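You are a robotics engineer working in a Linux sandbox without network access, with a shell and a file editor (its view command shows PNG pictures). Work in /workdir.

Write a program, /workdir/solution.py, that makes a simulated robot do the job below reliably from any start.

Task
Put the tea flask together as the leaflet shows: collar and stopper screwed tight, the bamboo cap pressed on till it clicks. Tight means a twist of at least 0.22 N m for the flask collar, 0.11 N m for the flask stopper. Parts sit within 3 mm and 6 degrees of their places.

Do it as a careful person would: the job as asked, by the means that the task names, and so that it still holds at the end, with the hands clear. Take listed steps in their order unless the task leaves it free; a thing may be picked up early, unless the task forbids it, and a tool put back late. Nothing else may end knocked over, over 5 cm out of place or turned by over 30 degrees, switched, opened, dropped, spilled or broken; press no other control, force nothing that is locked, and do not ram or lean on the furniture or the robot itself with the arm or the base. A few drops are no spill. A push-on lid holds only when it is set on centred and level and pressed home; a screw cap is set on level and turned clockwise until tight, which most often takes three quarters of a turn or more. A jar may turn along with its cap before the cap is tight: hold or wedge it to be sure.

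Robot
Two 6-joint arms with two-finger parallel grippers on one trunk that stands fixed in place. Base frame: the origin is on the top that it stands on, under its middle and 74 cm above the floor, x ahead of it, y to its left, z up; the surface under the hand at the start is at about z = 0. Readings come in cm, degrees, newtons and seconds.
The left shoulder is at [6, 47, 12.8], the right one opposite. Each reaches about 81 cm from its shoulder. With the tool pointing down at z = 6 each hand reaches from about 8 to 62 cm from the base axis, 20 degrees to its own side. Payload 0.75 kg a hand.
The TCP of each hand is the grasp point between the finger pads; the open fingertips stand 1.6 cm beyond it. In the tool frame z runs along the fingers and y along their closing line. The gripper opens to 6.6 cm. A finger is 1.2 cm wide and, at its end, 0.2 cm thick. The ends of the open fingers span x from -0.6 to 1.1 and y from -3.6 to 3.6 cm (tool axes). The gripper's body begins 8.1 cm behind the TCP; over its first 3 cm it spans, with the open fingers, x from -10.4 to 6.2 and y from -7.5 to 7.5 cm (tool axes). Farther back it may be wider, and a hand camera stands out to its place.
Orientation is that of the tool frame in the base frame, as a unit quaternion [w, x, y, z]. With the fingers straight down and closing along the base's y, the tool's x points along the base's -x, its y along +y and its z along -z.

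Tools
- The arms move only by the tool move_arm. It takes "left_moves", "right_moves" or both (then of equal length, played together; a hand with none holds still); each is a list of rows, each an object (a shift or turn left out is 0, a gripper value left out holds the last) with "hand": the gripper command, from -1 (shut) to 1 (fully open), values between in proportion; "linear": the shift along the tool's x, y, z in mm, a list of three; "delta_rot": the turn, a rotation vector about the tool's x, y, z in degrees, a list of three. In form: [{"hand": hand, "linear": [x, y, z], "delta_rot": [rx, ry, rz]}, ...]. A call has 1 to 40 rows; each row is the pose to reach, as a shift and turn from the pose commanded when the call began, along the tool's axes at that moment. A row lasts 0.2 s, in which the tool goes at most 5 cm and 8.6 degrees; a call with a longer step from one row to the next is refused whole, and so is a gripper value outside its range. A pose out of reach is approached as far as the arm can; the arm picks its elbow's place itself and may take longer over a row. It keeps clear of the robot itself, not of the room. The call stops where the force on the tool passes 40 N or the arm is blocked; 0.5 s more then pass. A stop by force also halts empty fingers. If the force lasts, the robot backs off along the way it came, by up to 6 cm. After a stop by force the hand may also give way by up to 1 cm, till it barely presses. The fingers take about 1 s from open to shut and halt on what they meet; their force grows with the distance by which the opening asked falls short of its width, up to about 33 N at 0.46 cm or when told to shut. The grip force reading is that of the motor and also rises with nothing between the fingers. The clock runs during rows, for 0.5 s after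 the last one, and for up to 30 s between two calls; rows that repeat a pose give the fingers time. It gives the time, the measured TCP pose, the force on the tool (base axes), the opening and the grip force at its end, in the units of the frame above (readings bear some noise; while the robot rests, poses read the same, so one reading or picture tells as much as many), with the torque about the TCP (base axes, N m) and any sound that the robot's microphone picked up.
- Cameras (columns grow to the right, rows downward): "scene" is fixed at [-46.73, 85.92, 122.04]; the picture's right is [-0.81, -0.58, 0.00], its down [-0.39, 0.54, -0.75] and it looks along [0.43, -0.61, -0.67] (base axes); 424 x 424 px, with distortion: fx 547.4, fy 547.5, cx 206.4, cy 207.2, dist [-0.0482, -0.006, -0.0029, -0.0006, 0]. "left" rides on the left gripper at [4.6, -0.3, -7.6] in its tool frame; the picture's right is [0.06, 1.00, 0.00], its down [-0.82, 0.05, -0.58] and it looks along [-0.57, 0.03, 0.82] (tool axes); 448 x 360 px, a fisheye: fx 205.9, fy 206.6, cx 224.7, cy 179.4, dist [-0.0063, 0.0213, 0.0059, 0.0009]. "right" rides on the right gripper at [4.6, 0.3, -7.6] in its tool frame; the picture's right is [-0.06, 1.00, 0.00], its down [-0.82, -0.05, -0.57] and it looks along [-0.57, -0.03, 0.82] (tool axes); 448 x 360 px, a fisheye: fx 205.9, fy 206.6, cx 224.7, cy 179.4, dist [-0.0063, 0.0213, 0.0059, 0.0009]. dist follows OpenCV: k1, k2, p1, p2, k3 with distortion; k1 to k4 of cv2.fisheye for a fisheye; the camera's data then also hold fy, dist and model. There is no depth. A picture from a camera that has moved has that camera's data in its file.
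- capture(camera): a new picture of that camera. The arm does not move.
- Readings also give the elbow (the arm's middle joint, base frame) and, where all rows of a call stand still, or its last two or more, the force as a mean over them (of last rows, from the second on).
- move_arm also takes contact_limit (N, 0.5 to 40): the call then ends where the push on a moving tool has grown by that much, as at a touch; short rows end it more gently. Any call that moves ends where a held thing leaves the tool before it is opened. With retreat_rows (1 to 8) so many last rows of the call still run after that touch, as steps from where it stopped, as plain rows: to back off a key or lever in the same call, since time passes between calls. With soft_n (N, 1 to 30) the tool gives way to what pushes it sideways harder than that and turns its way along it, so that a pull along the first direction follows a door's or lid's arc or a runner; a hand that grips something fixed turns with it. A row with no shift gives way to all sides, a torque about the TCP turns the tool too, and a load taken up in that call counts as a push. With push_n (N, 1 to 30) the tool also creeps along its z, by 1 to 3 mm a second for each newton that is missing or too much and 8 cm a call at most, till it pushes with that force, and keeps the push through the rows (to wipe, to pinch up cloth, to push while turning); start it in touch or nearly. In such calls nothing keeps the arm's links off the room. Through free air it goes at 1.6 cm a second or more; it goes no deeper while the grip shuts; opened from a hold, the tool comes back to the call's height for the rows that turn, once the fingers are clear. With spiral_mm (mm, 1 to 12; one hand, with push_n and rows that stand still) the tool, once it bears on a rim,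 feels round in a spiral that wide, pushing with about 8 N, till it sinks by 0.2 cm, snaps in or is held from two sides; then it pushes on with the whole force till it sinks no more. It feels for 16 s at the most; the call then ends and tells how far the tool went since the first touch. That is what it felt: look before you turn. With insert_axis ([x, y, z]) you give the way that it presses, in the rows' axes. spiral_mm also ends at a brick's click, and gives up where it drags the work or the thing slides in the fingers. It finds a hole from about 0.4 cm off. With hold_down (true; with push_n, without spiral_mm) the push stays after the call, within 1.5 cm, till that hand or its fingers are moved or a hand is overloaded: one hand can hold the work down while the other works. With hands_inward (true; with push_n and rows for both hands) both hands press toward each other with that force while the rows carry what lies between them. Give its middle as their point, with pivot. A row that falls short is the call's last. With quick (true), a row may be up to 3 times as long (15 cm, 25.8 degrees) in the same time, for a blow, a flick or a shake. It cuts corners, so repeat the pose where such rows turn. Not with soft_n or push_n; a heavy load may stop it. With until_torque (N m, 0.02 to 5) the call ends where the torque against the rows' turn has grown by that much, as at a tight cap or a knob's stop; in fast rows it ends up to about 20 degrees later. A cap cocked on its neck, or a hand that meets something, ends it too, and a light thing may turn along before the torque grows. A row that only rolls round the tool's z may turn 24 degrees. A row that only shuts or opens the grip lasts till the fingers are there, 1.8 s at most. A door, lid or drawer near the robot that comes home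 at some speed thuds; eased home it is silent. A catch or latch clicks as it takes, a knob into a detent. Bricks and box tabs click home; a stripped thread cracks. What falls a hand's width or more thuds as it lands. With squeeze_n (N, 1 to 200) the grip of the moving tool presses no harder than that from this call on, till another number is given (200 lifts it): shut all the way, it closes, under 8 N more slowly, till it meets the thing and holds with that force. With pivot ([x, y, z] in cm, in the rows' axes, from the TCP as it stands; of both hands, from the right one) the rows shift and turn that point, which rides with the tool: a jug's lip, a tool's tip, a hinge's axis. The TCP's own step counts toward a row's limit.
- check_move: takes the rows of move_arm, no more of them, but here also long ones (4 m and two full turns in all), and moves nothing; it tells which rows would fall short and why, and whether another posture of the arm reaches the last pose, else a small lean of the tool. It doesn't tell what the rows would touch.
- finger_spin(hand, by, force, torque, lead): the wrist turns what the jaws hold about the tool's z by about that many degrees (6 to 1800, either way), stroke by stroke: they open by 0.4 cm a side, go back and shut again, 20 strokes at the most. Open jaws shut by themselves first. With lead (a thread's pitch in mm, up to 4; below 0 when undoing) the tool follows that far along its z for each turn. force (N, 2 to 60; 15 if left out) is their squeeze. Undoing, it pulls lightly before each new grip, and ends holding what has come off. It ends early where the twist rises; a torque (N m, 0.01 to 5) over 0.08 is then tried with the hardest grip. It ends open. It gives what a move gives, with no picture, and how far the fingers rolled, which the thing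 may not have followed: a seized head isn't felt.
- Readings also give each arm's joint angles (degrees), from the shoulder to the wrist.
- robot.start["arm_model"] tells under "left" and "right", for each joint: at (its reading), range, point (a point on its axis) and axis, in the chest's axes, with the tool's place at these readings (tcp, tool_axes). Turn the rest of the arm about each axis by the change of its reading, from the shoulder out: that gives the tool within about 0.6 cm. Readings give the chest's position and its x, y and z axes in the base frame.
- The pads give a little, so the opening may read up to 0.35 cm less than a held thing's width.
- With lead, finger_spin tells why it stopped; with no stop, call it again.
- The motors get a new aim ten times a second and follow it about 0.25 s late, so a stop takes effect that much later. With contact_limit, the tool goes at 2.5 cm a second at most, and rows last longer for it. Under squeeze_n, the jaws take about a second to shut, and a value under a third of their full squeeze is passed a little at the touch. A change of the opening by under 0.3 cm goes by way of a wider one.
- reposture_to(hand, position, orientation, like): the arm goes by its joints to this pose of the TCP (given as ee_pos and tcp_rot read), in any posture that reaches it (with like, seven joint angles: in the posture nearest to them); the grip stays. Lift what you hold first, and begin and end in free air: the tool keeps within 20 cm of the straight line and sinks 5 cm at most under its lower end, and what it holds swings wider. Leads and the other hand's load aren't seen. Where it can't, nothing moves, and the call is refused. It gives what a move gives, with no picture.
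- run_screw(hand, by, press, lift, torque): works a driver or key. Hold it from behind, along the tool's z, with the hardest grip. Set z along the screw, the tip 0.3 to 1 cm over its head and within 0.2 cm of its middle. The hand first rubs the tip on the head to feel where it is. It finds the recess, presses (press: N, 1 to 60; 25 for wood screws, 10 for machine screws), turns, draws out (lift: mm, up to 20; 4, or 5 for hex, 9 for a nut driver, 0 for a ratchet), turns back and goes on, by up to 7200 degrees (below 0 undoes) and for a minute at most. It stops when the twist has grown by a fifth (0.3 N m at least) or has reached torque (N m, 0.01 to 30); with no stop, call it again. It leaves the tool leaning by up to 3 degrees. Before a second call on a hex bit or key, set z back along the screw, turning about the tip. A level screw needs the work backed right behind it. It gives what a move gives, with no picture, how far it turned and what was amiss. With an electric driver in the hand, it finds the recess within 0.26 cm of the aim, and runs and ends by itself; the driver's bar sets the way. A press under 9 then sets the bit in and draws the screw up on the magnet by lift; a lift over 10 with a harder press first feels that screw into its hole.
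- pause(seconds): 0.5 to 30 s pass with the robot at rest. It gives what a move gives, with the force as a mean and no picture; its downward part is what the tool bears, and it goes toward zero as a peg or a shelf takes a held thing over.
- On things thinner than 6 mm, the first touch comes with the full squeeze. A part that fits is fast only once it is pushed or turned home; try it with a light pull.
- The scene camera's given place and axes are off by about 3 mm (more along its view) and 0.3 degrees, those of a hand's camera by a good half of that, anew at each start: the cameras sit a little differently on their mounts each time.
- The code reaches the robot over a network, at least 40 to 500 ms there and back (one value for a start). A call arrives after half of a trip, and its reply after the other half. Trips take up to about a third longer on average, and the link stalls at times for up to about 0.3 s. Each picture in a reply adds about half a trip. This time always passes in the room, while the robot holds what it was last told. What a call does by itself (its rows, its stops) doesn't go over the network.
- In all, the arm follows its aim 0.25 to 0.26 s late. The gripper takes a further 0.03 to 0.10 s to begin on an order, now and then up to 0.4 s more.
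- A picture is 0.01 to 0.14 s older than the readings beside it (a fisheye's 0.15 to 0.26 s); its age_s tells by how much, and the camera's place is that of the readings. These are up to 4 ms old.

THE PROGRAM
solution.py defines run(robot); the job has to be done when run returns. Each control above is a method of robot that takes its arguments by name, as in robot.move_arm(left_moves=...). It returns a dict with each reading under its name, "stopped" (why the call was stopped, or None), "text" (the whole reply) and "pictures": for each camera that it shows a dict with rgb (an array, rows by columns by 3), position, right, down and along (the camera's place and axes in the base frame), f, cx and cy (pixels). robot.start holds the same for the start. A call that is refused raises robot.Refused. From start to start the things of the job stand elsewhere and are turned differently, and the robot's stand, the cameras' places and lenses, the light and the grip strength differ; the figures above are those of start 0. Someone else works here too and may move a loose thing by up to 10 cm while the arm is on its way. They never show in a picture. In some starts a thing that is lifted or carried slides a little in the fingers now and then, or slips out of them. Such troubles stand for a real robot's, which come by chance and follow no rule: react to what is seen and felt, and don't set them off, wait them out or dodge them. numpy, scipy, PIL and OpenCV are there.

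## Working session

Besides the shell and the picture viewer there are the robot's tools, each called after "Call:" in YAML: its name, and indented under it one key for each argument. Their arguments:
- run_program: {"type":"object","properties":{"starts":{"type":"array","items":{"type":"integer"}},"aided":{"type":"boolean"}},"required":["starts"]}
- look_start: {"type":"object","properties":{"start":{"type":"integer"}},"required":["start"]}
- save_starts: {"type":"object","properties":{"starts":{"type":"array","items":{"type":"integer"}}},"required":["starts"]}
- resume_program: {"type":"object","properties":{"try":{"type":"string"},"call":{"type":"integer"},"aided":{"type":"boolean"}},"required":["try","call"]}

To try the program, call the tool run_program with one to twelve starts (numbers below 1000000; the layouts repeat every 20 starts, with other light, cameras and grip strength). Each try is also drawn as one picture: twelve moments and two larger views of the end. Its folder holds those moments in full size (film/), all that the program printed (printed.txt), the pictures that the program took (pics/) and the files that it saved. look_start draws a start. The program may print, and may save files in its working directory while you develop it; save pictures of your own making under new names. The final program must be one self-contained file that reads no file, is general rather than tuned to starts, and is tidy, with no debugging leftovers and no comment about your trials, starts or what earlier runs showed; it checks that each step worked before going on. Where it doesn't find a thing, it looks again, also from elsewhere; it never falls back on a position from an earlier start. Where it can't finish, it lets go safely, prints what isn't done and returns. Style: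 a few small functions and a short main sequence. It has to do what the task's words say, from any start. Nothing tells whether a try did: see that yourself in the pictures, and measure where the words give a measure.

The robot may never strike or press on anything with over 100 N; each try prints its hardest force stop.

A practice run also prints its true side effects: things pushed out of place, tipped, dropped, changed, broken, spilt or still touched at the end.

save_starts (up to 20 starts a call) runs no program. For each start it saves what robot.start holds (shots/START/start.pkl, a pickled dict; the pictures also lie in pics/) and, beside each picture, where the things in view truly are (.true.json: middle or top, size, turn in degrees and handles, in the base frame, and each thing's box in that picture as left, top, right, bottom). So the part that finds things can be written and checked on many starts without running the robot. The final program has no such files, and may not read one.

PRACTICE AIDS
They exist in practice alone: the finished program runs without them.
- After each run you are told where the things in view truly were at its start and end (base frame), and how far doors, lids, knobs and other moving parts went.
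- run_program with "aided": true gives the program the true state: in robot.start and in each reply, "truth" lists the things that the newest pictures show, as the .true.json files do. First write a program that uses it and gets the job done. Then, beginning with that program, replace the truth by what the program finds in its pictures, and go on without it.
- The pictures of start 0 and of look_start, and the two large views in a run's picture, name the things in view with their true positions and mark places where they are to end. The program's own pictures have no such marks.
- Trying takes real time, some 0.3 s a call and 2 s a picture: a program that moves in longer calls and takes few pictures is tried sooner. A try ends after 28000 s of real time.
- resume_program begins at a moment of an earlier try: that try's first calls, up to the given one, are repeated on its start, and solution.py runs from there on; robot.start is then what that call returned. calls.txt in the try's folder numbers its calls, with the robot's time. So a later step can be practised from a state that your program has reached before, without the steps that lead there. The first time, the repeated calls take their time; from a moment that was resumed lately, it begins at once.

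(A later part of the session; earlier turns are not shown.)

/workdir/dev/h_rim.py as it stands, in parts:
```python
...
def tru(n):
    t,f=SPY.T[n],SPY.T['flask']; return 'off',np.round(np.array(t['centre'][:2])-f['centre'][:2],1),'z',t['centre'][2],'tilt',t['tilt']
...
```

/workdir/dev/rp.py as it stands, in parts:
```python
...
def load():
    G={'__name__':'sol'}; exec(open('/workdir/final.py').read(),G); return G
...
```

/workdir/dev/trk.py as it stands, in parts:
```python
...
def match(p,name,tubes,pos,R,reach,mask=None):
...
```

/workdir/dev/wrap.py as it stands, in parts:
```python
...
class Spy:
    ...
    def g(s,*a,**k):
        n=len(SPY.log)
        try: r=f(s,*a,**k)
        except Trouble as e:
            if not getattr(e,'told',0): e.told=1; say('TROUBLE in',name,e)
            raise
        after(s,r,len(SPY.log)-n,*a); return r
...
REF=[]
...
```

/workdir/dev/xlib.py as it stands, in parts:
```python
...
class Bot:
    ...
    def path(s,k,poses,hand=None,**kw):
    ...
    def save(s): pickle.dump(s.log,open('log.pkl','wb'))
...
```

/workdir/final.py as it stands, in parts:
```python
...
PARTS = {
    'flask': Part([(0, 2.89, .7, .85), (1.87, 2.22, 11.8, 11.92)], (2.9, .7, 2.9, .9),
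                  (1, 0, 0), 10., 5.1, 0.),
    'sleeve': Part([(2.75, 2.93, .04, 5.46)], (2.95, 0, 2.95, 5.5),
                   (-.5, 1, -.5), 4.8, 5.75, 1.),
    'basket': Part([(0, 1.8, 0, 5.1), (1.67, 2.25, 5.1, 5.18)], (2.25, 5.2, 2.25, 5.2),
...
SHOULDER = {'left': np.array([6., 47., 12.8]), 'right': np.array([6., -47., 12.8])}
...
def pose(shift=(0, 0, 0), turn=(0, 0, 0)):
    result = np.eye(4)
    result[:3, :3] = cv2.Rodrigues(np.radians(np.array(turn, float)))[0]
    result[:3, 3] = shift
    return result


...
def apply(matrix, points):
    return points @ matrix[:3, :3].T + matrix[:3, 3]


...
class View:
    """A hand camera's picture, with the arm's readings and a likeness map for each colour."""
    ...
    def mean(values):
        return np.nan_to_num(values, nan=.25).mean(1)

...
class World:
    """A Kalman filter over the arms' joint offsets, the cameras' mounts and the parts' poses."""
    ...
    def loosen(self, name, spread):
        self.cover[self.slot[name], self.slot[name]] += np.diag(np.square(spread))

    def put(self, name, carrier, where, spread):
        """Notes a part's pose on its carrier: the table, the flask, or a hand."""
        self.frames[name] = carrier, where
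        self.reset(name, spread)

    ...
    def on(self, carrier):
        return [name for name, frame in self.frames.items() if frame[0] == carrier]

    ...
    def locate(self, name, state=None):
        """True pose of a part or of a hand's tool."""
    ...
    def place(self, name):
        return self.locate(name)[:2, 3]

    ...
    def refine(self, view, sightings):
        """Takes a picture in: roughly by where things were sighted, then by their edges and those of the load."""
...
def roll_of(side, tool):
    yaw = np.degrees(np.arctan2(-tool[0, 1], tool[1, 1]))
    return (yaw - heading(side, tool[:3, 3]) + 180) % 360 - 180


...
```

Call:
run_program:
  starts: [14,16,18,0,1,7,8,11]
  aided: true

```text
start 14: the program ran to its end; ended at 1308 s after 679 calls; force stops 0; side effects: none; picture: runs/039_start14/film.png
truly, at the start (base frame, cm): glass flask middle [17.0, -6.0, 6.0], turned 112.0 degrees; grip sleeve middle [28.9, 7.4, 2.8], turned 154.0 degrees; leaf basket middle [35.6, -3.5, 2.7], turned -88.0 degrees; flask collar middle [24.7, 30.9, 1.5], turned 108.0 degrees; flask stopper middle [30.6, -21.1, 1.2], turned 35.0 degrees; bamboo flask cap middle [14.2, 7.4, 1.7], turned 166.0 degrees; tea flask leaflet middle [54.8, 1.5, 13.3], turned -84.0 degrees
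truly, at the end (base frame, cm): glass flask middle [26.2, 0.3, 6.0], turned 111.0 degrees; grip sleeve middle [26.2, 0.4, 3.8], turned 59.0 degrees; leaf basket middle [26.1, 0.3, 9.5], turned -85.0 degrees; flask collar middle [24.2, -11.8, 1.5], turned -124.0 degrees; flask stopper middle [30.6, -21.1, 1.2], turned 35.0 degrees; bamboo flask cap middle [14.2, 7.4, 1.7], turned 166.0 degrees; dark wedge middle [31.2, 51.0, 1.9], turned -100.0 degrees; press block middle [23.0, 57.0, 3.1], turned -96.0 degrees; long mould wall middle [40.0, 55.5, 3.6], turned -93.0 degrees
  seek off [-0.2 -0.6] z 13.6 tilt 1 sank 0.68 in 12s drag [0. 0. 0.]
collar aimed off [-0.07 -0.39] -> off [-1.7 -4.8] z 5.4 tilt 63
  screwed collar 0
Mounting the collar: stopped in row 1 (left hand): the held thing left the tool; the commanded pose is now the measured one
  seek off [0.2 0.3] z 13.6 tilt 180 sank 0.11 in 17s drag [0.  0.2 0.1]
Mounting the collar: the collar is stuck 0.7 cm above its seat
  seek off [0.2 0.2] z 13.6 tilt 180 sank 0.19 in 17s drag [-0.1  0.   0. ]
Mounting the collar: the collar is stuck 0.7 cm above its seat
  seek off [0.2 0.3] z 13.6 tilt 180 sank 0.20 in 17s drag [0.  0.2 0. ]
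Mounting the collar: the collar is stuck 0.8 cm above its seat
  seek off [0.2 0.2] z 13.6 tilt 178 sank 0.12 in 17s drag [0. 0. 0.]
Mounting the collar: the collar is stuck 1.0 cm above its seat
  seek off [0.1 0.2] z 13.6 tilt 180 sank 0.19 in 17s drag [-0.1  0.   0. ]
Mounting the collar: the collar is stuck 0.7 cm above its seat
  seek off [0.3 0.1] z 13.6 tilt 180 sank 0.24 in 17s drag [0. 0. 0.]
Mounting the collar: the collar is stuck 0.8 cm above its seat
Not done: collar, stopper
real 1272

start 16: the program ran to its end; ended at 534 s after 373 calls; force stops 0; side effects: none; picture: runs/039_start16/film.png
truly, at the start (base frame, cm): glass flask middle [35.7, 3.4, 6.0], turned -175.0 degrees; grip sleeve middle [26.5, -11.9, 2.8], turned 128.0 degrees; leaf basket middle [36.9, -4.4, 2.7], turned 67.0 degrees; flask collar middle [17.0, 15.7, 1.5], turned -167.0 degrees; flask stopper middle [14.5, -7.3, 1.2], turned -168.0 degrees; bamboo flask cap middle [32.6, -24.9, 1.7], turned 27.0 degrees; tea flask leaflet middle [57.9, -8.0, 13.3], turned -91.0 degrees; dark wedge middle [31.2, 36.0, 1.9], turned -100.0 degrees; long mould wall middle [40.0, 40.5, 3.6], turned -93.0 degrees; press block middle [23.0, 42.0, 3.1], turned -96.0 degrees; short mould wall middle [32.0, 45.0, 1.8], turned -10.0 degrees
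truly, at the end (base frame, cm): glass flask middle [27.0, 0.7, 6.0], turned 176.0 degrees; grip sleeve middle [27.1, 0.7, 3.8], turned 137.0 degrees; leaf basket middle [27.0, 0.7, 9.5], turned 94.0 degrees; flask collar middle [27.0, 0.7, 12.2], turned -168.0 degrees; flask stopper middle [27.0, 0.7, 13.9], turned -9.0 degrees; bamboo flask cap middle [32.6, -24.9, 1.7], turned 27.0 degrees; press block middle [23.0, 42.0, 3.1], turned -96.0 degrees; dark wedge middle [31.2, 36.0, 1.9], turned -100.0 degrees; short mould wall middle [32.0, 45.0, 1.8], turned -10.0 degrees; long mould wall middle [40.0, 40.5, 3.6], turned -93.0 degrees
collar aimed off [0.07 0.42] -> off [0. 0.] z 12.8 tilt 0
  screwed collar 740
  seek off [0.4 0.4] z 14.9 tilt 1 sank 0.99 in 17s drag [0.2 0.3 0. ]
stopper aimed off [0.32 0.25] -> off [ 0.  -0.1] z 14.4 tilt 0
  screwed stopper 564
real 552

start 18: the program ran to its end; ended at 531 s after 369 calls; force stops 0; side effects: none; picture: runs/039_start18/film.png
truly, at the start (base frame, cm): glass flask middle [30.6, -10.5, 6.0], turned -88.0 degrees; grip sleeve middle [12.3, 16.8, 2.8], turned 176.0 degrees; leaf basket middle [23.6, 10.4, 2.7], turned 47.0 degrees; flask collar middle [21.0, -3.4, 1.5], turned 82.0 degrees; flask stopper middle [16.2, -15.2, 1.2], turned -126.0 degrees; bamboo flask cap middle [21.6, 29.5, 1.7], turned 93.0 degrees; tea flask leaflet middle [50.8, -4.8, 13.3], turned -79.0 degrees; dark wedge middle [26.2, 41.0, 1.9], turned -100.0 degrees
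truly, at the end (base frame, cm): glass flask middle [29.4, 0.4, 6.0], turned -77.0 degrees; grip sleeve middle [29.4, 0.4, 3.8], turned -179.0 degrees; leaf basket middle [29.4, 0.4, 9.5], turned 65.0 degrees; flask collar middle [29.4, 0.4, 12.2], turned 133.0 degrees; flask stopper middle [29.4, 0.4, 13.9], turned 48.0 degrees; bamboo flask cap middle [21.6, 29.5, 1.7], turned 93.0 degrees; press block middle [18.0, 47.0, 3.1], turned -96.0 degrees; long mould wall middle [35.0, 45.5, 3.6], turned -93.0 degrees
  seek off [ 0.  -0.3] z 13.6 tilt 1 sank 0.84 in 7s drag [0. 0. 0.]
collar aimed off [ 0.03 -0.43] -> off [0. 0.] z 12.8 tilt 0
  screwed collar 737
  seek off [0.4 0.5] z 14.8 tilt 2 sank 0.51 in 12s drag [0.1 0.1 0. ]
stopper aimed off [0.24 0.37] -> off [0. 0.] z 14.4 tilt 0
  screwed stopper 547
real 561

start 0: the program ran to its end; ended at 636 s after 366 calls; force stops 0; side effects: none; picture: runs/039_start0/film.png
truly, at the start (base frame, cm): glass flask middle [21.0, 9.6, 6.0], turned 135.0 degrees; grip sleeve middle [17.0, -2.9, 2.8], turned 36.0 degrees; leaf basket middle [27.7, -7.0, 2.7], turned 118.0 degrees; flask collar middle [38.7, 8.4, 1.5], turned -30.0 degrees; flask stopper middle [32.6, -18.0, 1.2], turned 54.0 degrees; bamboo flask cap middle [14.5, -17.3, 1.7], turned -179.0 degrees; tea flask leaflet middle [48.2, -22.8, 13.3], turned -94.0 degrees; dark wedge middle [31.2, 26.0, 1.9], turned -100.0 degrees; press block middle [23.0, 32.0, 3.1], turned -96.0 degrees; long mould wall middle [40.0, 30.5, 3.6], turned -93.0 degrees; short mould wall middle [32.0, 35.0, 1.8], turned -10.0 degrees
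truly, at the end (base frame, cm): glass flask middle [24.7, 1.5, 6.0], turned 133.0 degrees; grip sleeve middle [24.7, 1.5, 3.8], turned -142.0 degrees; leaf basket middle [24.7, 1.5, 9.5], turned -152.0 degrees; flask collar middle [24.7, 1.5, 12.2], turned -80.0 degrees; flask stopper middle [24.7, 1.5, 13.9], turned -126.0 degrees; bamboo flask cap middle [14.5, -17.3, 1.7], turned -179.0 degrees; press block middle [23.0, 32.0, 3.1], turned -96.0 degrees; dark wedge middle [31.2, 26.0, 1.9], turned -100.0 degrees; short mould wall middle [32.0, 35.0, 1.8], turned -10.0 degrees; long mould wall middle [40.0, 30.5, 3.6], turned -93.0 degrees; iron mould bed middle [31.0, 51.0, 1.9], turned -90.0 degrees; tea flask leaflet middle [48.2, -22.8, 13.3], turned -94.0 degrees
  seek off [ 0.4 -0.3] z 13.6 tilt 0 sank 1.01 in 18s drag [ 0.6 -0.1  0. ]
collar aimed off [ 0.4  -0.17] -> off [ 0.  -0.1] z 12.8 tilt 0
  screwed collar 754
  seek off [0.5 0.1] z 14.9 tilt 1 sank 0.54 in 15s drag [ 0.1 -0.1  0. ]
stopper aimed off [ 0.36 -0.02] -> off [0.1 0. ] z 14.4 tilt 0
  screwed stopper 554
real 651

start 1: the program ran to its end; ended at 597 s after 377 calls; force stops 0; side effects: none; picture: runs/039_start1/film.png
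truly, at the start (base frame, cm): glass flask middle [19.3, -14.1, 6.0], turned -177.0 degrees; grip sleeve middle [24.1, -4.1, 2.8], turned 118.0 degrees; leaf basket middle [31.7, -27.6, 2.7], turned 70.0 degrees; flask collar middle [13.1, 16.9, 1.5], turned -177.0 degrees; flask stopper middle [15.5, -6.0, 1.2], turned 22.0 degrees; bamboo flask cap middle [33.3, 13.0, 1.7], turned 157.0 degrees; long mould wall middle [40.0, 50.5, 3.6], turned -93.0 degrees; dark wedge middle [31.2, 46.0, 1.9], turned -100.0 degrees; short mould wall middle [32.0, 55.0, 1.8], turned -10.0 degrees; press block middle [23.0, 52.0, 3.1], turned -96.0 degrees; brick mould leaflet middle [59.4, 71.0, 13.3], turned -90.0 degrees; iron mould bed middle [31.0, 71.0, 1.9], turned -90.0 degrees; steel lock bar middle [42.5, 73.0, 0.5], turned -2.0 degrees
truly, at the end (base frame, cm): glass flask middle [19.5, 2.9, 6.0], turned -171.0 degrees; grip sleeve middle [19.5, 2.9, 3.8], turned -155.0 degrees; leaf basket middle [19.4, 2.8, 9.5], turned 100.0 degrees; flask collar middle [19.5, 2.9, 12.2], turned 74.0 degrees; flask stopper middle [19.5, 2.9, 13.9], turned -127.0 degrees; bamboo flask cap middle [33.3, 13.0, 1.7], turned 157.0 degrees; press block middle [23.0, 52.0, 3.1], turned -96.0 degrees; short mould wall middle [32.0, 55.0, 1.8], turned -10.0 degrees; long mould wall middle [40.0, 50.5, 3.6], turned -93.0 degrees
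Mounting the collar: the collar is not where it was
  seek off [-0.3  0. ] z 13.6 tilt 2 sank 0.77 in 7s drag [0. 0. 0.]
collar aimed off [-0.31  0.13] -> off [0. 0.] z 12.9 tilt 0
  screwed collar 737
  seek off [0.  0.6] z 14.9 tilt 2 sank 0.54 in 17s drag [0.1 0.  0. ]
stopper aimed off [-0.1   0.35] -> off [0.  0.1] z 14.4 tilt 0
  screwed stopper 546
real 583

start 7: the program ran to its end; ended at 1330 s after 574 calls; force stops 0; side effects: none; picture: runs/039_start7/film.png
truly, at the start (base frame, cm): glass flask middle [19.1, -29.6, 6.0], turned 26.0 degrees; grip sleeve middle [23.3, 19.8, 2.8], turned -64.0 degrees; leaf basket middle [33.0, -18.4, 2.7], turned 16.0 degrees; flask collar middle [37.7, 26.2, 1.5], turned -121.0 degrees; flask stopper middle [32.2, -8.9, 1.2], turned 18.0 degrees; bamboo flask cap middle [30.6, 8.9, 1.7], turned -143.0 degrees; long mould wall middle [40.0, 50.5, 3.6], turned -93.0 degrees; dark wedge middle [31.1, 46.0, 1.9], turned -100.0 degrees; short mould wall middle [32.0, 55.0, 1.8], turned -10.0 degrees; press block middle [23.0, 52.0, 3.1], turned -96.0 degrees; brick mould leaflet middle [59.3, 71.0, 13.3], turned -90.0 degrees; iron mould bed middle [31.0, 71.0, 1.9], turned -90.0 degrees; steel lock bar middle [42.5, 73.0, 0.5], turned -2.0 degrees
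truly, at the end (base frame, cm): 
  seek off [-0.3 -0.4] z 13.6 tilt 1 sank 0.55 in 11s drag [0. 0. 0.]
collar aimed off [-0.22 -0.27] -> off [-1.1 -4.9] z 8.8 tilt 107
  screwed collar 0
Mounting the collar: the fingers do not find the collar on the flask
  seek off [0.1 0.3] z 13.7 tilt 178 sank 0.27 in 18s drag [0.  0.1 0. ]
Mounting the collar: the collar is stuck 0.6 cm above its seat
Mounting the collar: the collar was moved
  seek off [0.1 0.4] z 13.7 tilt 177 sank 0.33 in 18s drag [0. 0. 0.]
Mounting the collar: the collar is stuck 0.6 cm above its seat
  seek off [0.2 0.3] z 13.6 tilt 178 sank 0.02 in 12s drag [0.1 0.  0. ]
Mounting the collar: the collar is stuck 0.8 cm above its seat
  seek off [0.3 0.4] z 13.6 tilt 179 sank 0.14 in 18s drag [-0.1 -0.1  0. ]
Mounting the collar: the collar is stuck 0.3 cm above its seat
  seek off [0.3 0.3] z 13.6 tilt 180 sank 0.11 in 15s drag [-0.1  0.   0. ]
Mounting the collar: the collar is stuck 0.7 cm above its seat
Not done: collar, stopper
real 1164

start 8: the program ran to its end; ended at 885 s after 512 calls; force stops 0; side effects: none; picture: runs/039_start8/film.png
truly, at the start (base frame, cm): glass flask middle [22.1, -7.1, 6.0], turned -67.0 degrees; grip sleeve middle [24.5, 24.6, 2.8], turned 29.0 degrees; leaf basket middle [25.5, 9.7, 2.7], turned 160.0 degrees; flask collar middle [39.0, 4.7, 1.5], turned 80.0 degrees; flask stopper middle [27.6, -20.1, 1.2], turned -104.0 degrees; bamboo flask cap middle [36.5, -8.1, 1.7], turned -61.0 degrees; tea flask leaflet middle [55.1, 10.5, 13.3], turned -88.0 degrees
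truly, at the end (base frame, cm): glass flask middle [22.6, -2.2, 6.0], turned -66.0 degrees; grip sleeve middle [22.6, -2.3, 3.8], turned 8.0 degrees; leaf basket middle [22.5, -2.3, 9.5], turned 149.0 degrees; flask collar middle [1.0, -8.4, 2.7], turned -66.0 degrees; flask stopper middle [27.6, -20.1, 1.2], turned -104.0 degrees; bamboo flask cap middle [36.5, -8.1, 1.7], turned -61.0 degrees; dark wedge middle [31.1, 51.0, 1.9], turned -100.0 degrees; press block middle [23.0, 57.0, 3.1], turned -96.0 degrees; long mould wall middle [40.0, 55.5, 3.6], turned -93.0 degrees; short mould wall middle [32.0, 60.0, 1.8], turned -10.0 degrees; tea flask leaflet middle [55.1, 10.5, 13.3], turned -88.0 degrees
Mounting the collar: the collar is not where it was
  seek off [0.5 0.1] z 13.6 tilt 1 sank 0.87 in 17s drag [0.3 0.1 0.1]
collar aimed off [0.39 0.11] -> off [0.5 0.6] z 12.9 tilt 23
  screwed collar 223
Mounting the collar: the fingers do not find the collar on the flask
  screwed collar 223
Mounting the collar: the fingers do not find the collar on the flask
  screwed collar 223
Mounting the collar: the fingers do not find the collar on the flask
  screwed collar 223
Mounting the collar: the fingers do not find the collar on the flask
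  screwed collar 223
Mounting the collar: the fingers do not find the collar on the flask
  screwed collar 223
Mounting the collar: the fingers do not find the collar on the flask
Not done: collar, stopper
real 773

start 11: the program ran to its end; ended at 582 s after 391 calls; force stops 0; side effects: none; picture: runs/039_start11/film.png
truly, at the start (base frame, cm): glass flask middle [20.4, -4.3, 6.0], turned 59.0 degrees; grip sleeve middle [23.9, 20.6, 2.8], turned -117.0 degrees; leaf basket middle [39.6, -17.7, 2.7], turned 109.0 degrees; flask collar middle [20.9, 9.9, 1.5], turned -141.0 degrees; flask stopper middle [24.1, -16.7, 1.2], turned -6.0 degrees; bamboo flask cap middle [30.2, 9.7, 1.7], turned -90.0 degrees; dark wedge middle [31.2, 46.0, 1.9], turned -100.0 degrees; long mould wall middle [40.0, 50.5, 3.6], turned -93.0 degrees; press block middle [23.0, 52.0, 3.1], turned -96.0 degrees; short mould wall middle [32.0, 55.0, 1.8], turned -10.0 degrees; iron mould bed middle [31.0, 71.0, 1.9], turned -90.0 degrees; steel lock bar middle [42.5, 73.0, 0.5], turned -2.0 degrees; brick mould leaflet middle [59.4, 71.0, 13.3], turned -90.0 degrees
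truly, at the end (base frame, cm): glass flask middle [18.8, -3.0, 6.0], turned 59.0 degrees; grip sleeve middle [18.8, -2.9, 3.8], turned -133.0 degrees; leaf basket middle [18.7, -2.9, 9.5], turned 133.0 degrees; flask collar middle [18.8, -3.0, 12.2], turned -163.0 degrees; flask stopper middle [18.8, -3.0, 13.9], turned -171.0 degrees; bamboo flask cap middle [30.2, 9.7, 1.7], turned -90.0 degrees; dark wedge middle [31.2, 46.0, 1.9], turned -100.0 degrees; press block middle [23.0, 52.0, 3.1], turned -96.0 degrees; short mould wall middle [32.0, 55.0, 1.8], turned -10.0 degrees; long mould wall middle [40.0, 50.5, 3.6], turned -93.0 degrees
Mounting the collar: the collar is not where it was
  seek off [-0.4  0.1] z 13.6 tilt 1 sank 0.83 in 8s drag [0.1 0.  0. ]
collar aimed off [-0.35  0.24] -> off [0. 0.] z 12.8 tilt 0
  screwed collar 737
stopper aimed off [-0.4  -0.09] -> off [0. 0.] z 14.4 tilt 0
  screwed stopper 546
real 585
```

```bash
cd /workdir/dev && cat > bias.py <<'EOF'
import sys,glob,pickle,re,numpy as np
sys.path.insert(0,'..')
import final as S
np.set_printoptions(precision=2,suppress=True,linewidth=200)
MID={'flask':6,'sleeve':2.8,'basket':2.7,'collar':1.45,'stopper':1.2,'cap':1.7}
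class A: pass
def world(o):
    arms={}
    for n,(ax,rd,w) in o['arms'].items():
        a=A(); a.axes,a.read,a.width=ax,rd,w; arms[n]=a
    w=S.World(arms); w.frames,w.state,w.cover=o['post']; return w
R={}
for b in sys.argv[1:]:
  for d in sorted(glob.glob('../runs/%s_*'%b)):
    try: L,REF=pickle.load(open(d+'/log.pkl','rb'))
    except Exception as e: continue
    T=open(d+'/trace.txt').read().split('\n')
    for l in T:
        m=re.match(r"(\d+) BRING \['(\w+)'",l)
        if not m: continue
        i,n=int(m[1]),m[2]; o=[o for o in REF if o['i']==i]
        if not o or n not in o[0]['truth'] or 'flask' not in o[0]['truth']: continue
        o=o[0]; w=world(o); t=o['truth']; side=o['side']
        if t[n]['tilt']>8: continue
        est=S.apply(w.locate(n),np.array([0,0,MID[n]]))[:2]-w.place('flask'); tru=np.array(t[n]['centre'][:2])-t['flask']['centre'][:2]
        u=w.place('flask')-S.SHOULDER[side][:2]; u/=np.linalg.norm(u); v=np.array([-u[1],u[0]])*(1 if side=='left' else -1)
        tool=w.locate(side); e=tru-est
        R.setdefault(n,[]).append([e@u,e@v,e@tool[:2,0],e@tool[:2,1],tru@u,tru@v,S.roll_of(side,tool),side=='left'])
for n,v in R.items():
    v=np.array(v); print(n,len(v),'left share %.2f'%v[:,7].mean(),'roll',np.percentile(v[:,6],[10,50,90]).round())
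    print('   vision err rad,tan | toolx,tooly | true rad,tan: mean',v[:,:6].mean(0),'sd',v[:,:6].std(0))
EOF
python bias.py 027 029 031 037 038 039
python - <<'EOF'
import pickle,re
L,_=pickle.load(open('/workdir/runs/031_start322/log.pkl','rb'))
T=open('/workdir/runs/031_start322/trace.txt').read().split('\n')
for l in T:
    m=re.match(r"(\d+) BRING \['(collar|stopper)'",l)
    if m:
        i=int(m[1])
        for j in range(i-1,i+7):
            r=L[j]['r']; s='left' if m[2]=='collar' else 'right'
            print(j,L[j]['name'],list(r.get('pictures') or []),r.get(s+'_ee_pos'),r.get(s+'_force'),[t['centre'] for t in r.get('truth') or [] if m[2] in t['name']])
EOF
```

```text
sleeve 30 left share 0.67 roll [141. 160. 160.]
   vision err rad,tan | toolx,tooly | true rad,tan: mean [-0.01  0.01 -0.02 -0.01  0.01  0.02] sd [0.05 0.04 0.06 0.03 0.08 0.07]
basket 30 left share 0.27 roll [160. 160. 160.]
   vision err rad,tan | toolx,tooly | true rad,tan: mean [-0.02 -0.02 -0.03 -0.02 -0.02  0.01] sd [0.06 0.05 0.06 0.04 0.1  0.08]
collar 34 left share 0.88 roll [160. 160. 160.]
   vision err rad,tan | toolx,tooly | true rad,tan: mean [ 0.01 -0.03  0.02  0.01  0.04 -0.04] sd [0.06 0.05 0.05 0.05 0.09 0.08]
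stopper 30 left share 0.13 roll [160. 160. 160.]
   vision err rad,tan | toolx,tooly | true rad,tan: mean [ 0.1   0.03  0.1  -0.01  0.09 -0.  ] sd [0.05 0.05 0.06 0.05 0.07 0.08]
154 move_arm [] [17.45, 1.39, 15.06] [1.0, -2.1, 4.7] [[18.4, 2.8, 14.6]]
155 capture ['left'] None None [[18.4, 2.8, 14.6]]
156 move_arm [] [17.5, 1.41, 14.39] [-0.1, -2.8, 4.0] [[18.4, 2.8, 13.9]]
157 move_arm [] [17.66, 1.48, 13.98] [0.9, -1.8, 4.8] [[18.6, 2.9, 13.5]]
158 move_arm [] [17.6, 1.51, 13.32] [-0.1, -2.1, 7.7] [[18.5, 2.9, 12.8]]
159 move_arm [] [17.62, 1.51, 13.31] [0.3, -2.1, 17.0] [[18.5, 2.9, 12.8]]
160 move_arm [] [17.67, 1.39, 12.7] [-0.3, -1.1, 4.8] [[18.5, 2.9, 12.8]]
161 move_arm [] [17.66, 1.4, 12.66] [-0.5, 1.5, 2.8] [[18.5, 2.9, 12.8]]
273 move_arm [] [18.68, 2.8, 17.89] [4.9, 19.8, 4.3] [[18.5, 3.1, 16.1]]
274 capture ['right'] None None [[18.5, 3.1, 16.1]]
275 move_arm [] [18.87, 2.69, 17.59] [-0.2, 1.9, -3.0] [[18.7, 3.0, 15.8]]
276 move_arm [] [18.84, 2.75, 17.28] [2.5, 12.8, 3.5] [[18.7, 3.0, 15.5]]
277 move_arm [] [18.7, 2.71, 17.21] [-1.4, -5.9, -1.3] [[18.5, 3.0, 15.5]]
278 move_arm [] [18.98, 2.75, 16.89] [-1.0, -4.3, 0.6] [[18.8, 3.0, 15.1]]
279 move_arm [] [19.0, 2.8, 16.56] [1.9, 3.6, 8.8] [[18.8, 3.1, 14.8]]
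280 move_arm [] [18.87, 2.68, 16.1] [1.2, 4.4, 9.6] [[18.7, 2.9, 14.4]]
```

```bash
cd /workdir/dev && cat > drift.py <<'EOF'
import sys,glob,pickle,re,numpy as np
sys.path.insert(0,'..')
import final as S
np.set_printoptions(precision=2,suppress=True,linewidth=200)
RIM={'collar':13.6,'stopper':14.85,'cap':15.3,'basket':14.7,'sleeve':14.6}
R={}
def tr(r,n):
    t={t['name'].split()[-1]:t for t in r.get('truth') or []}
    return (np.array(t[n]['centre'])-[*t['flask']['centre'][:2],0]) if n in t and 'flask' in t else None
for b in sys.argv[1:]:
  for d in sorted(glob.glob('../runs/%s_*'%b)):
    try: L,REF=pickle.load(open(d+'/log.pkl','rb'))
    except Exception as e: continue
    T=open(d+'/trace.txt').read().split('\n')
    for l in T:
        m=re.match(r"(\d+)\s+lower (\w) (\d+) \[(.*?)\] miss",l)
        if not m or float(m[4].split()[2])<10.5 : continue
        i,k=int(m[1]),int(m[3]); side={'l':'left','r':'right'}[m[2]]; g=np.array(m[4].split(),float)
        w=L[i]['state'][side+'_gripper_width']; n='stopper' if w<3.6 else 'collar' if 5<w<5.45 and g[2]<12.9 else None
        if not n: continue
        u=g[:2]-S.SHOULDER[side][:2]; u/=np.linalg.norm(u); v=np.array([-u[1],u[0]])*(1 if side=='left' else -1); M=np.array([u,v])
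        p0=tr(L[i-k]['r'],n); e0=np.array(L[i-k]['state'][side+'_ee_pos'])
        if p0 is None or p0[2]<RIM[n]: continue
        for q,j in enumerate(range(i-k+1,i+1)):
            p=tr(L[j]['r'],n)
            if p is None or p[2]<RIM[n]-.02: break
            e=np.array(L[j]['state'][side+'_ee_pos'])
            R.setdefault((n,min(q,3)),[]).append([*M@(p-p0)[:2],*M@(e-e0)[:2],p[2]-RIM[n],(e-e0)[2]])
for n,v in sorted(R.items()):
    v=np.array(v); print(n,len(v),'true rad,tan | read rad,tan | over rim, dz: mean',v.mean(0),'sd',v.std(0))
EOF
python drift.py 027 031 037 038 039
```

```text
('collar', 0) 54 true rad,tan | read rad,tan | over rim, dz: mean [-0.02  0.01 -0.02 -0.    0.33 -0.5 ] sd [0.08 0.07 0.07 0.07 0.21 0.2 ]
('collar', 1) 33 true rad,tan | read rad,tan | over rim, dz: mean [ 0.01  0.01 -0.01  0.01  0.08 -0.79] sd [0.09 0.08 0.08 0.08 0.12 0.27]
('collar', 2) 25 true rad,tan | read rad,tan | over rim, dz: mean [ 0.04  0.03  0.04  0.02  0.02 -0.87] sd [0.08 0.09 0.08 0.08 0.05 0.29]
('collar', 3) 16 true rad,tan | read rad,tan | over rim, dz: mean [ 0.05  0.07  0.05  0.05  0.01 -0.87] sd [0.09 0.09 0.11 0.08 0.02 0.32]
('stopper', 0) 33 true rad,tan | read rad,tan | over rim, dz: mean [-0.02  0.04 -0.02  0.04  0.65 -0.63] sd [0.07 0.08 0.07 0.07 0.28 0.19]
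('stopper', 1) 23 true rad,tan | read rad,tan | over rim, dz: mean [ 0.    0.06 -0.01  0.06  0.25 -1.07] sd [0.08 0.12 0.06 0.1  0.23 0.22]
('stopper', 2) 13 true rad,tan | read rad,tan | over rim, dz: mean [ 0.04  0.01  0.   -0.    0.17 -1.22] sd [0.09 0.09 0.07 0.11 0.18 0.21]
('stopper', 3) 20 true rad,tan | read rad,tan | over rim, dz: mean [ 0.06  0.04  0.01  0.02  0.07 -1.31] sd [0.07 0.09 0.07 0.12 0.05 0.12]
```

```bash
cd /workdir/dev && cat > bias2.py <<'EOF'
exec(open('bias.py').read().split('R={}')[0])
R={}
for b in sys.argv[1:]:
  for d in sorted(glob.glob('../runs/%s_*'%b)):
    try: L,REF=pickle.load(open(d+'/log.pkl','rb'))
    except Exception as e: continue
    k={}
    for o in REF:
        w=world(o); side=o['side']; t=o['truth']
        for n in w.on(side):
            if n not in t or 'flask' not in t or t[n]['tilt']>8 or n=='flask': continue
            k[n]=k.get(n,0)+1
            e=np.array(t[n]['centre'])-S.apply(w.locate(n),np.array([0,0,MID[n]])); ef=np.array([*(t['flask']['centre'][:2]-w.place('flask')),0])
            tool=w.locate(side); held=np.linalg.inv(tool)@w.locate(n)
            pre=np.linalg.inv(tool)@(lambda w:(setattr(w,'frames',o['pre'][0]),setattr(w,'state',o['pre'][1]),w.locate(n))[2])(world(o))
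            R.setdefault((n,min(k[n],3)),[]).append([*((e-ef)@tool[:3,:3]),*held[:3,3],*pre[:3,3],*(tool[:3,:3].T@w.locate(n)[:3,2]*57)[:2]])
for n,v in sorted(R.items()):
    if n[0] in('collar','stopper','cap'): v=np.array(v); print(n,len(v),'err(tool)',v[:,:3].mean(0),v[:,:3].std(0),'held',v[:,3:6].mean(0),'pre',v[:,6:9].mean(0),'lean',v[:,9:].mean(0))
EOF
python bias2.py 027 029 031 037 038 039
cd .. && cat > solution.py <<'EOF'
def run(robot):
    s=robot.start
    print({k:s.get(k) for k in('left_ee_pos','left_tcp_rot','left_force','right_ee_pos')})
    q=robot.capture(camera='scene')
    print({t['name']:(t['centre'],t['tilt']) for t in q['truth'] if t['name'] in('flask collar','glass flask','leaf basket')})
EOF
```

```text
('cap', 1) 10 err(tool) [-0.   -0.   -0.09] [0.09 0.07 0.04] held [ 0.05 -0.    2.58] pre [ 0.03 -0.    2.55] lean [-0.13  0.25]
('cap', 2) 10 err(tool) [ 0.03 -0.01 -0.07] [0.07 0.05 0.06] held [0.03 0.01 2.64] pre [0.03 0.01 2.58] lean [-0.51  0.25]
('cap', 3) 4 err(tool) [ 0.01 -0.01 -0.09] [0.01 0.04 0.02] held [0.01 0.   2.87] pre [0.01 0.01 2.84] lean [-1.03  0.05]
('collar', 1) 40 err(tool) [-0.11  0.2  -0.11] [0.81 1.28 0.06] held [0.03 0.02 2.33] pre [ 0.03 -0.    2.25] lean [ 0.26 -0.04]
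('collar', 2) 40 err(tool) [-0.01 -0.02 -0.11] [0.09 0.09 0.05] held [0.03 0.02 2.33] pre [0.03 0.02 2.32] lean [ 0.49 -0.05]
('collar', 3) 63 err(tool) [ 0.    0.01 -0.12] [0.06 0.06 0.05] held [0.03 0.02 2.34] pre [0.03 0.02 2.32] lean [ 0.62 -0.05]
('stopper', 1) 37 err(tool) [-0.13  0.03 -0.06] [1.28 0.23 0.05] held [-0.02  0.02  2.95] pre [-0.17 -0.    3.21] lean [0.76 0.08]
('stopper', 2) 37 err(tool) [ 0.07 -0.01 -0.06] [0.09 0.07 0.05] held [-0.03  0.01  2.96] pre [-0.15  0.    3.17] lean [1.21 0.11]
('stopper', 3) 58 err(tool) [ 0.1  -0.   -0.13] [0.06 0.05 0.06] held [-0.05 -0.01  3.02] pre [-0.11  0.01  3.11] lean [1.23 0.11]
```

Call:
resume_program:
  try: "030_start320"
  call: 160
  aided: true

```text
start 320: the program ran to its end; ended at 279 s after 1 calls; force stops 0; side effects: flask body is still touched; flask collar is still touched; picture: runs/040_start320/film.png
truly, at the start (base frame, cm): glass flask middle [21.0, 9.6, 6.0], turned 135.0 degrees; grip sleeve middle [17.0, -2.8, 2.8], turned 36.0 degrees; leaf basket middle [27.7, -7.0, 2.7], turned 118.0 degrees; flask collar middle [38.7, 8.4, 1.5], turned -30.0 degrees; flask stopper middle [32.6, -18.0, 1.2], turned 54.0 degrees; bamboo flask cap middle [14.5, -17.3, 1.7], turned -179.0 degrees; tea flask leaflet middle [48.2, -22.8, 13.3], turned -94.0 degrees; dark wedge middle [31.1, 26.0, 1.9], turned -100.0 degrees; long mould wall middle [40.0, 30.5, 3.6], turned -93.0 degrees; press block middle [23.0, 32.0, 3.1], turned -96.0 degrees; short mould wall middle [32.0, 35.0, 1.8], turned -10.0 degrees
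truly, at the end (base frame, cm): glass flask middle [25.4, 1.4, 6.0], turned 136.0 degrees; grip sleeve middle [25.5, 1.4, 3.8], turned 136.0 degrees; leaf basket middle [25.4, 1.5, 9.5], turned -144.0 degrees; flask collar middle [25.4, 1.3, 14.1], turned -47.0 degrees; flask stopper middle [32.6, -18.0, 1.2], turned 54.0 degrees; bamboo flask cap middle [14.5, -17.3, 1.7], turned -179.0 degrees; dark wedge middle [31.1, 26.0, 1.9], turned -100.0 degrees; press block middle [23.0, 32.0, 3.1], turned -96.0 degrees; tea flask leaflet middle [48.2, -22.8, 13.3], turned -94.0 degrees; long mould wall middle [40.0, 30.5, 3.6], turned -93.0 degrees; short mould wall middle [32.0, 35.0, 1.8], turned -10.0 degrees
{'left_ee_pos': [25.65, 1.99, 14.78], 'left_tcp_rot': [0.001, 0.721, -0.693, -0.017], 'left_force': [7.8, -17.0, 2.0], 'right_ee_pos': [25.1, 1.54, 9.43]}
{'glass flask': ([25.4, 1.4, 6.0], 0), 'leaf basket': ([25.4, 1.5, 9.5], 0), 'flask collar': ([25.4, 1.3, 14.1], 1)}
```

Call:
resume_program:
  try: "030_start320"
  call: 164
  aided: true

```text
start 320: the program ran to its end; ended at 284 s after 1 calls; force stops 0; side effects: flask body is still touched; flask collar is still touched; picture: runs/041_start320/film.png
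truly, at the start (base frame, cm): glass flask middle [21.0, 9.6, 6.0], turned 135.0 degrees; grip sleeve middle [17.0, -2.8, 2.8], turned 36.0 degrees; leaf basket middle [27.7, -7.0, 2.7], turned 118.0 degrees; flask collar middle [38.7, 8.4, 1.5], turned -30.0 degrees; flask stopper middle [32.6, -18.0, 1.2], turned 54.0 degrees; bamboo flask cap middle [14.5, -17.3, 1.7], turned -179.0 degrees; tea flask leaflet middle [48.2, -22.8, 13.3], turned -94.0 degrees; dark wedge middle [31.1, 26.0, 1.9], turned -100.0 degrees; long mould wall middle [40.0, 30.5, 3.6], turned -93.0 degrees; press block middle [23.0, 32.0, 3.1], turned -96.0 degrees; short mould wall middle [32.0, 35.0, 1.8], turned -10.0 degrees
truly, at the end (base frame, cm): glass flask middle [25.4, 1.4, 6.0], turned 136.0 degrees; grip sleeve middle [25.5, 1.4, 3.8], turned 136.0 degrees; leaf basket middle [25.4, 1.5, 9.5], turned -144.0 degrees; flask collar middle [25.4, 1.2, 13.5], turned -48.0 degrees; flask stopper middle [32.6, -18.0, 1.2], turned 54.0 degrees; bamboo flask cap middle [14.5, -17.3, 1.7], turned -179.0 degrees; dark wedge middle [31.1, 26.0, 1.9], turned -100.0 degrees; press block middle [23.0, 32.0, 3.1], turned -96.0 degrees; tea flask leaflet middle [48.2, -22.8, 13.3], turned -94.0 degrees; long mould wall middle [40.0, 30.5, 3.6], turned -93.0 degrees; short mould wall middle [32.0, 35.0, 1.8], turned -10.0 degrees
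{'left_ee_pos': [25.63, 1.94, 14.17], 'left_tcp_rot': [0.005, 0.721, -0.693, -0.005], 'left_force': [2.9, -5.9, 8.4], 'right_ee_pos': [25.11, 1.56, 9.41]}
{'glass flask': ([25.4, 1.4, 6.0], 0), 'leaf basket': ([25.4, 1.4, 9.5], 2), 'flask collar': ([25.4, 1.2, 13.5], 3)}
```

```bash
cd /workdir/dev && cat > bias3.py <<'EOF'
exec(open('bias.py').read().split('R={}')[0])
import copy
from multiprocessing import Pool
C=[]
for b in '027 029 031 037 038 039'.split():
  for d in sorted(glob.glob('../runs/%s_*'%b)):
    try: L,REF=pickle.load(open(d+'/log.pkl','rb'))
    except Exception as e: continue
    last=None; stand=None
    for o in REF:
        w=world(o); t=o['truth']
        if 'stopper' in w.on(o['side']) and 'stopper' in t and 'flask' in t and t['stopper']['tilt']<4 and last is None and np.linalg.norm(w.place('stopper')-w.place('flask'))<.5: last=o
    if last: C.append(last)
def view(o,w):
    a=w.arms[o['side']]; a.side=o['side']; return S.View(a,o['pic'])
def one(args):
    tubes,o=args
    S.PARTS['stopper']=S.PARTS['stopper']._replace(tubes=tubes)
    w=world(copy.deepcopy(o)); side=o['side']; t=o['truth']; v=view(o,w); tool=w.locate(side)
    held=np.linalg.inv(tool)@w.locate('stopper'); held[:3,:3]=S.pose(turn=np.degrees(np.cross(held[:3,2],[0,0,-1])))[:3,:3]@held[:3,:3]
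    held[:3,3]=(0.03,0,2.95)
    w.put('stopper',side,held,w.HELD)
    for _ in range(2):
        w.loosen('stopper',(.05,.05,.2,1.5,1.5,0)); w.refine(v,{'flask':w.place('flask')})
    tool=w.locate(side); T=w.locate('stopper')
    e=np.array(t['stopper']['centre'])-[0,0,1.2]-T[:3,3]; ef=np.array([*(t['flask']['centre'][:2]-w.place('flask')),0])
    return [*((e-ef)@tool[:3,:3]),(tool[:3,:3].T@T[:3,2]*57)[0]]
print(len(C))
with Pool(8) as P:
  for tubes in ([(0,1.42,0,1.),(0,1.69,1.,2.25)],[(0,1.42,0,1.),(0,1.66,1.,2.25)],[(0,1.42,0,1.),(0,1.72,1.,2.25)],[(0,1.3,0,1.),(0,1.69,1.,2.25)],[(0,1.3,0,1.3),(0,1.69,1.3,2.25)],[(0,1.3,.2,1.3),(0,1.69,1.3,2.35)],[(0,1.3,0,1.15),(0,1.67,1.15,2.35)],[(0,1.42,0,1.),(0,1.69,1.,2.4)]):
    r=np.array(P.map(one,[(tubes,o) for o in C])); print(tubes,'bottom err xyz, lean',r.mean(0),r.std(0))
EOF
python bias3.py; nproc; grep -l stopper ../shots/0/*.true.json | head -1 | xargs python -c "
import json,sys
d=json.load(open(sys.argv[1])); d=d if isinstance(d,list) else d.get('things',d)
print([t for t in d if 'stopper' in t['name']])"
```

```text
37
[(0, 1.42, 0, 1.0), (0, 1.69, 1.0, 2.25)] bottom err xyz, lean [ 0.09  0.01 -0.16  0.36] [0.06 0.06 0.05 0.68]
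[(0, 1.42, 0, 1.0), (0, 1.66, 1.0, 2.25)] bottom err xyz, lean [ 0.06  0.   -0.06  1.13] [0.06 0.06 0.06 0.74]
[(0, 1.42, 0, 1.0), (0, 1.72, 1.0, 2.25)] bottom err xyz, lean [ 0.13  0.   -0.27 -0.4 ] [0.06 0.06 0.05 0.5 ]
[(0, 1.3, 0, 1.0), (0, 1.69, 1.0, 2.25)] bottom err xyz, lean [ 0.07 -0.   -0.14 -0.07] [0.06 0.06 0.06 0.41]
[(0, 1.3, 0, 1.3), (0, 1.69, 1.3, 2.25)] bottom err xyz, lean [-0.07 -0.    0.03 -0.29] [0.06 0.06 0.05 0.77]
[(0, 1.3, 0.2, 1.3), (0, 1.69, 1.3, 2.35)] bottom err xyz, lean [-0.01 -0.01 -0.14  0.45] [0.06 0.06 0.06 0.44]
[(0, 1.3, 0, 1.15), (0, 1.67, 1.15, 2.35)] bottom err xyz, lean [-0.01 -0.01 -0.12 -0.3 ] [0.07 0.06 0.06 0.62]
[(0, 1.42, 0, 1.0), (0, 1.69, 1.0, 2.4)] bottom err xyz, lean [ 0.16  0.01 -0.39  0.45] [0.06 0.06 0.05 0.69]
2grep: ../shots/0/*.true.json: No such file or directory
Traceback (most recent call last):
  File "<string>", line 3, in <module>
    d=json.load(open(sys.argv[1])); d=d if isinstance(d,list) else d.get('things',d)
                     ~~~~~~~~^^^
IndexError: list index out of range
```

```bash
cd /workdir/runs/030_start322/pics && python - <<'EOF'
from PIL import Image
W=Image.new('RGB',(1800,600))
for i,(x,c) in enumerate([('317_right',(227,150)),('779_left',(150,55)),('311_right',(227,150))]):
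    im=Image.open(x+'.png').convert('RGB').crop((c[0]-55,c[1]-55,c[0]+55,c[1]+55)).resize((600,600),Image.BICUBIC); W.paste(im,(600*i,0))
W.save('/workdir/dev/m_sto.png')
EOF
```

```text
(no output)
```

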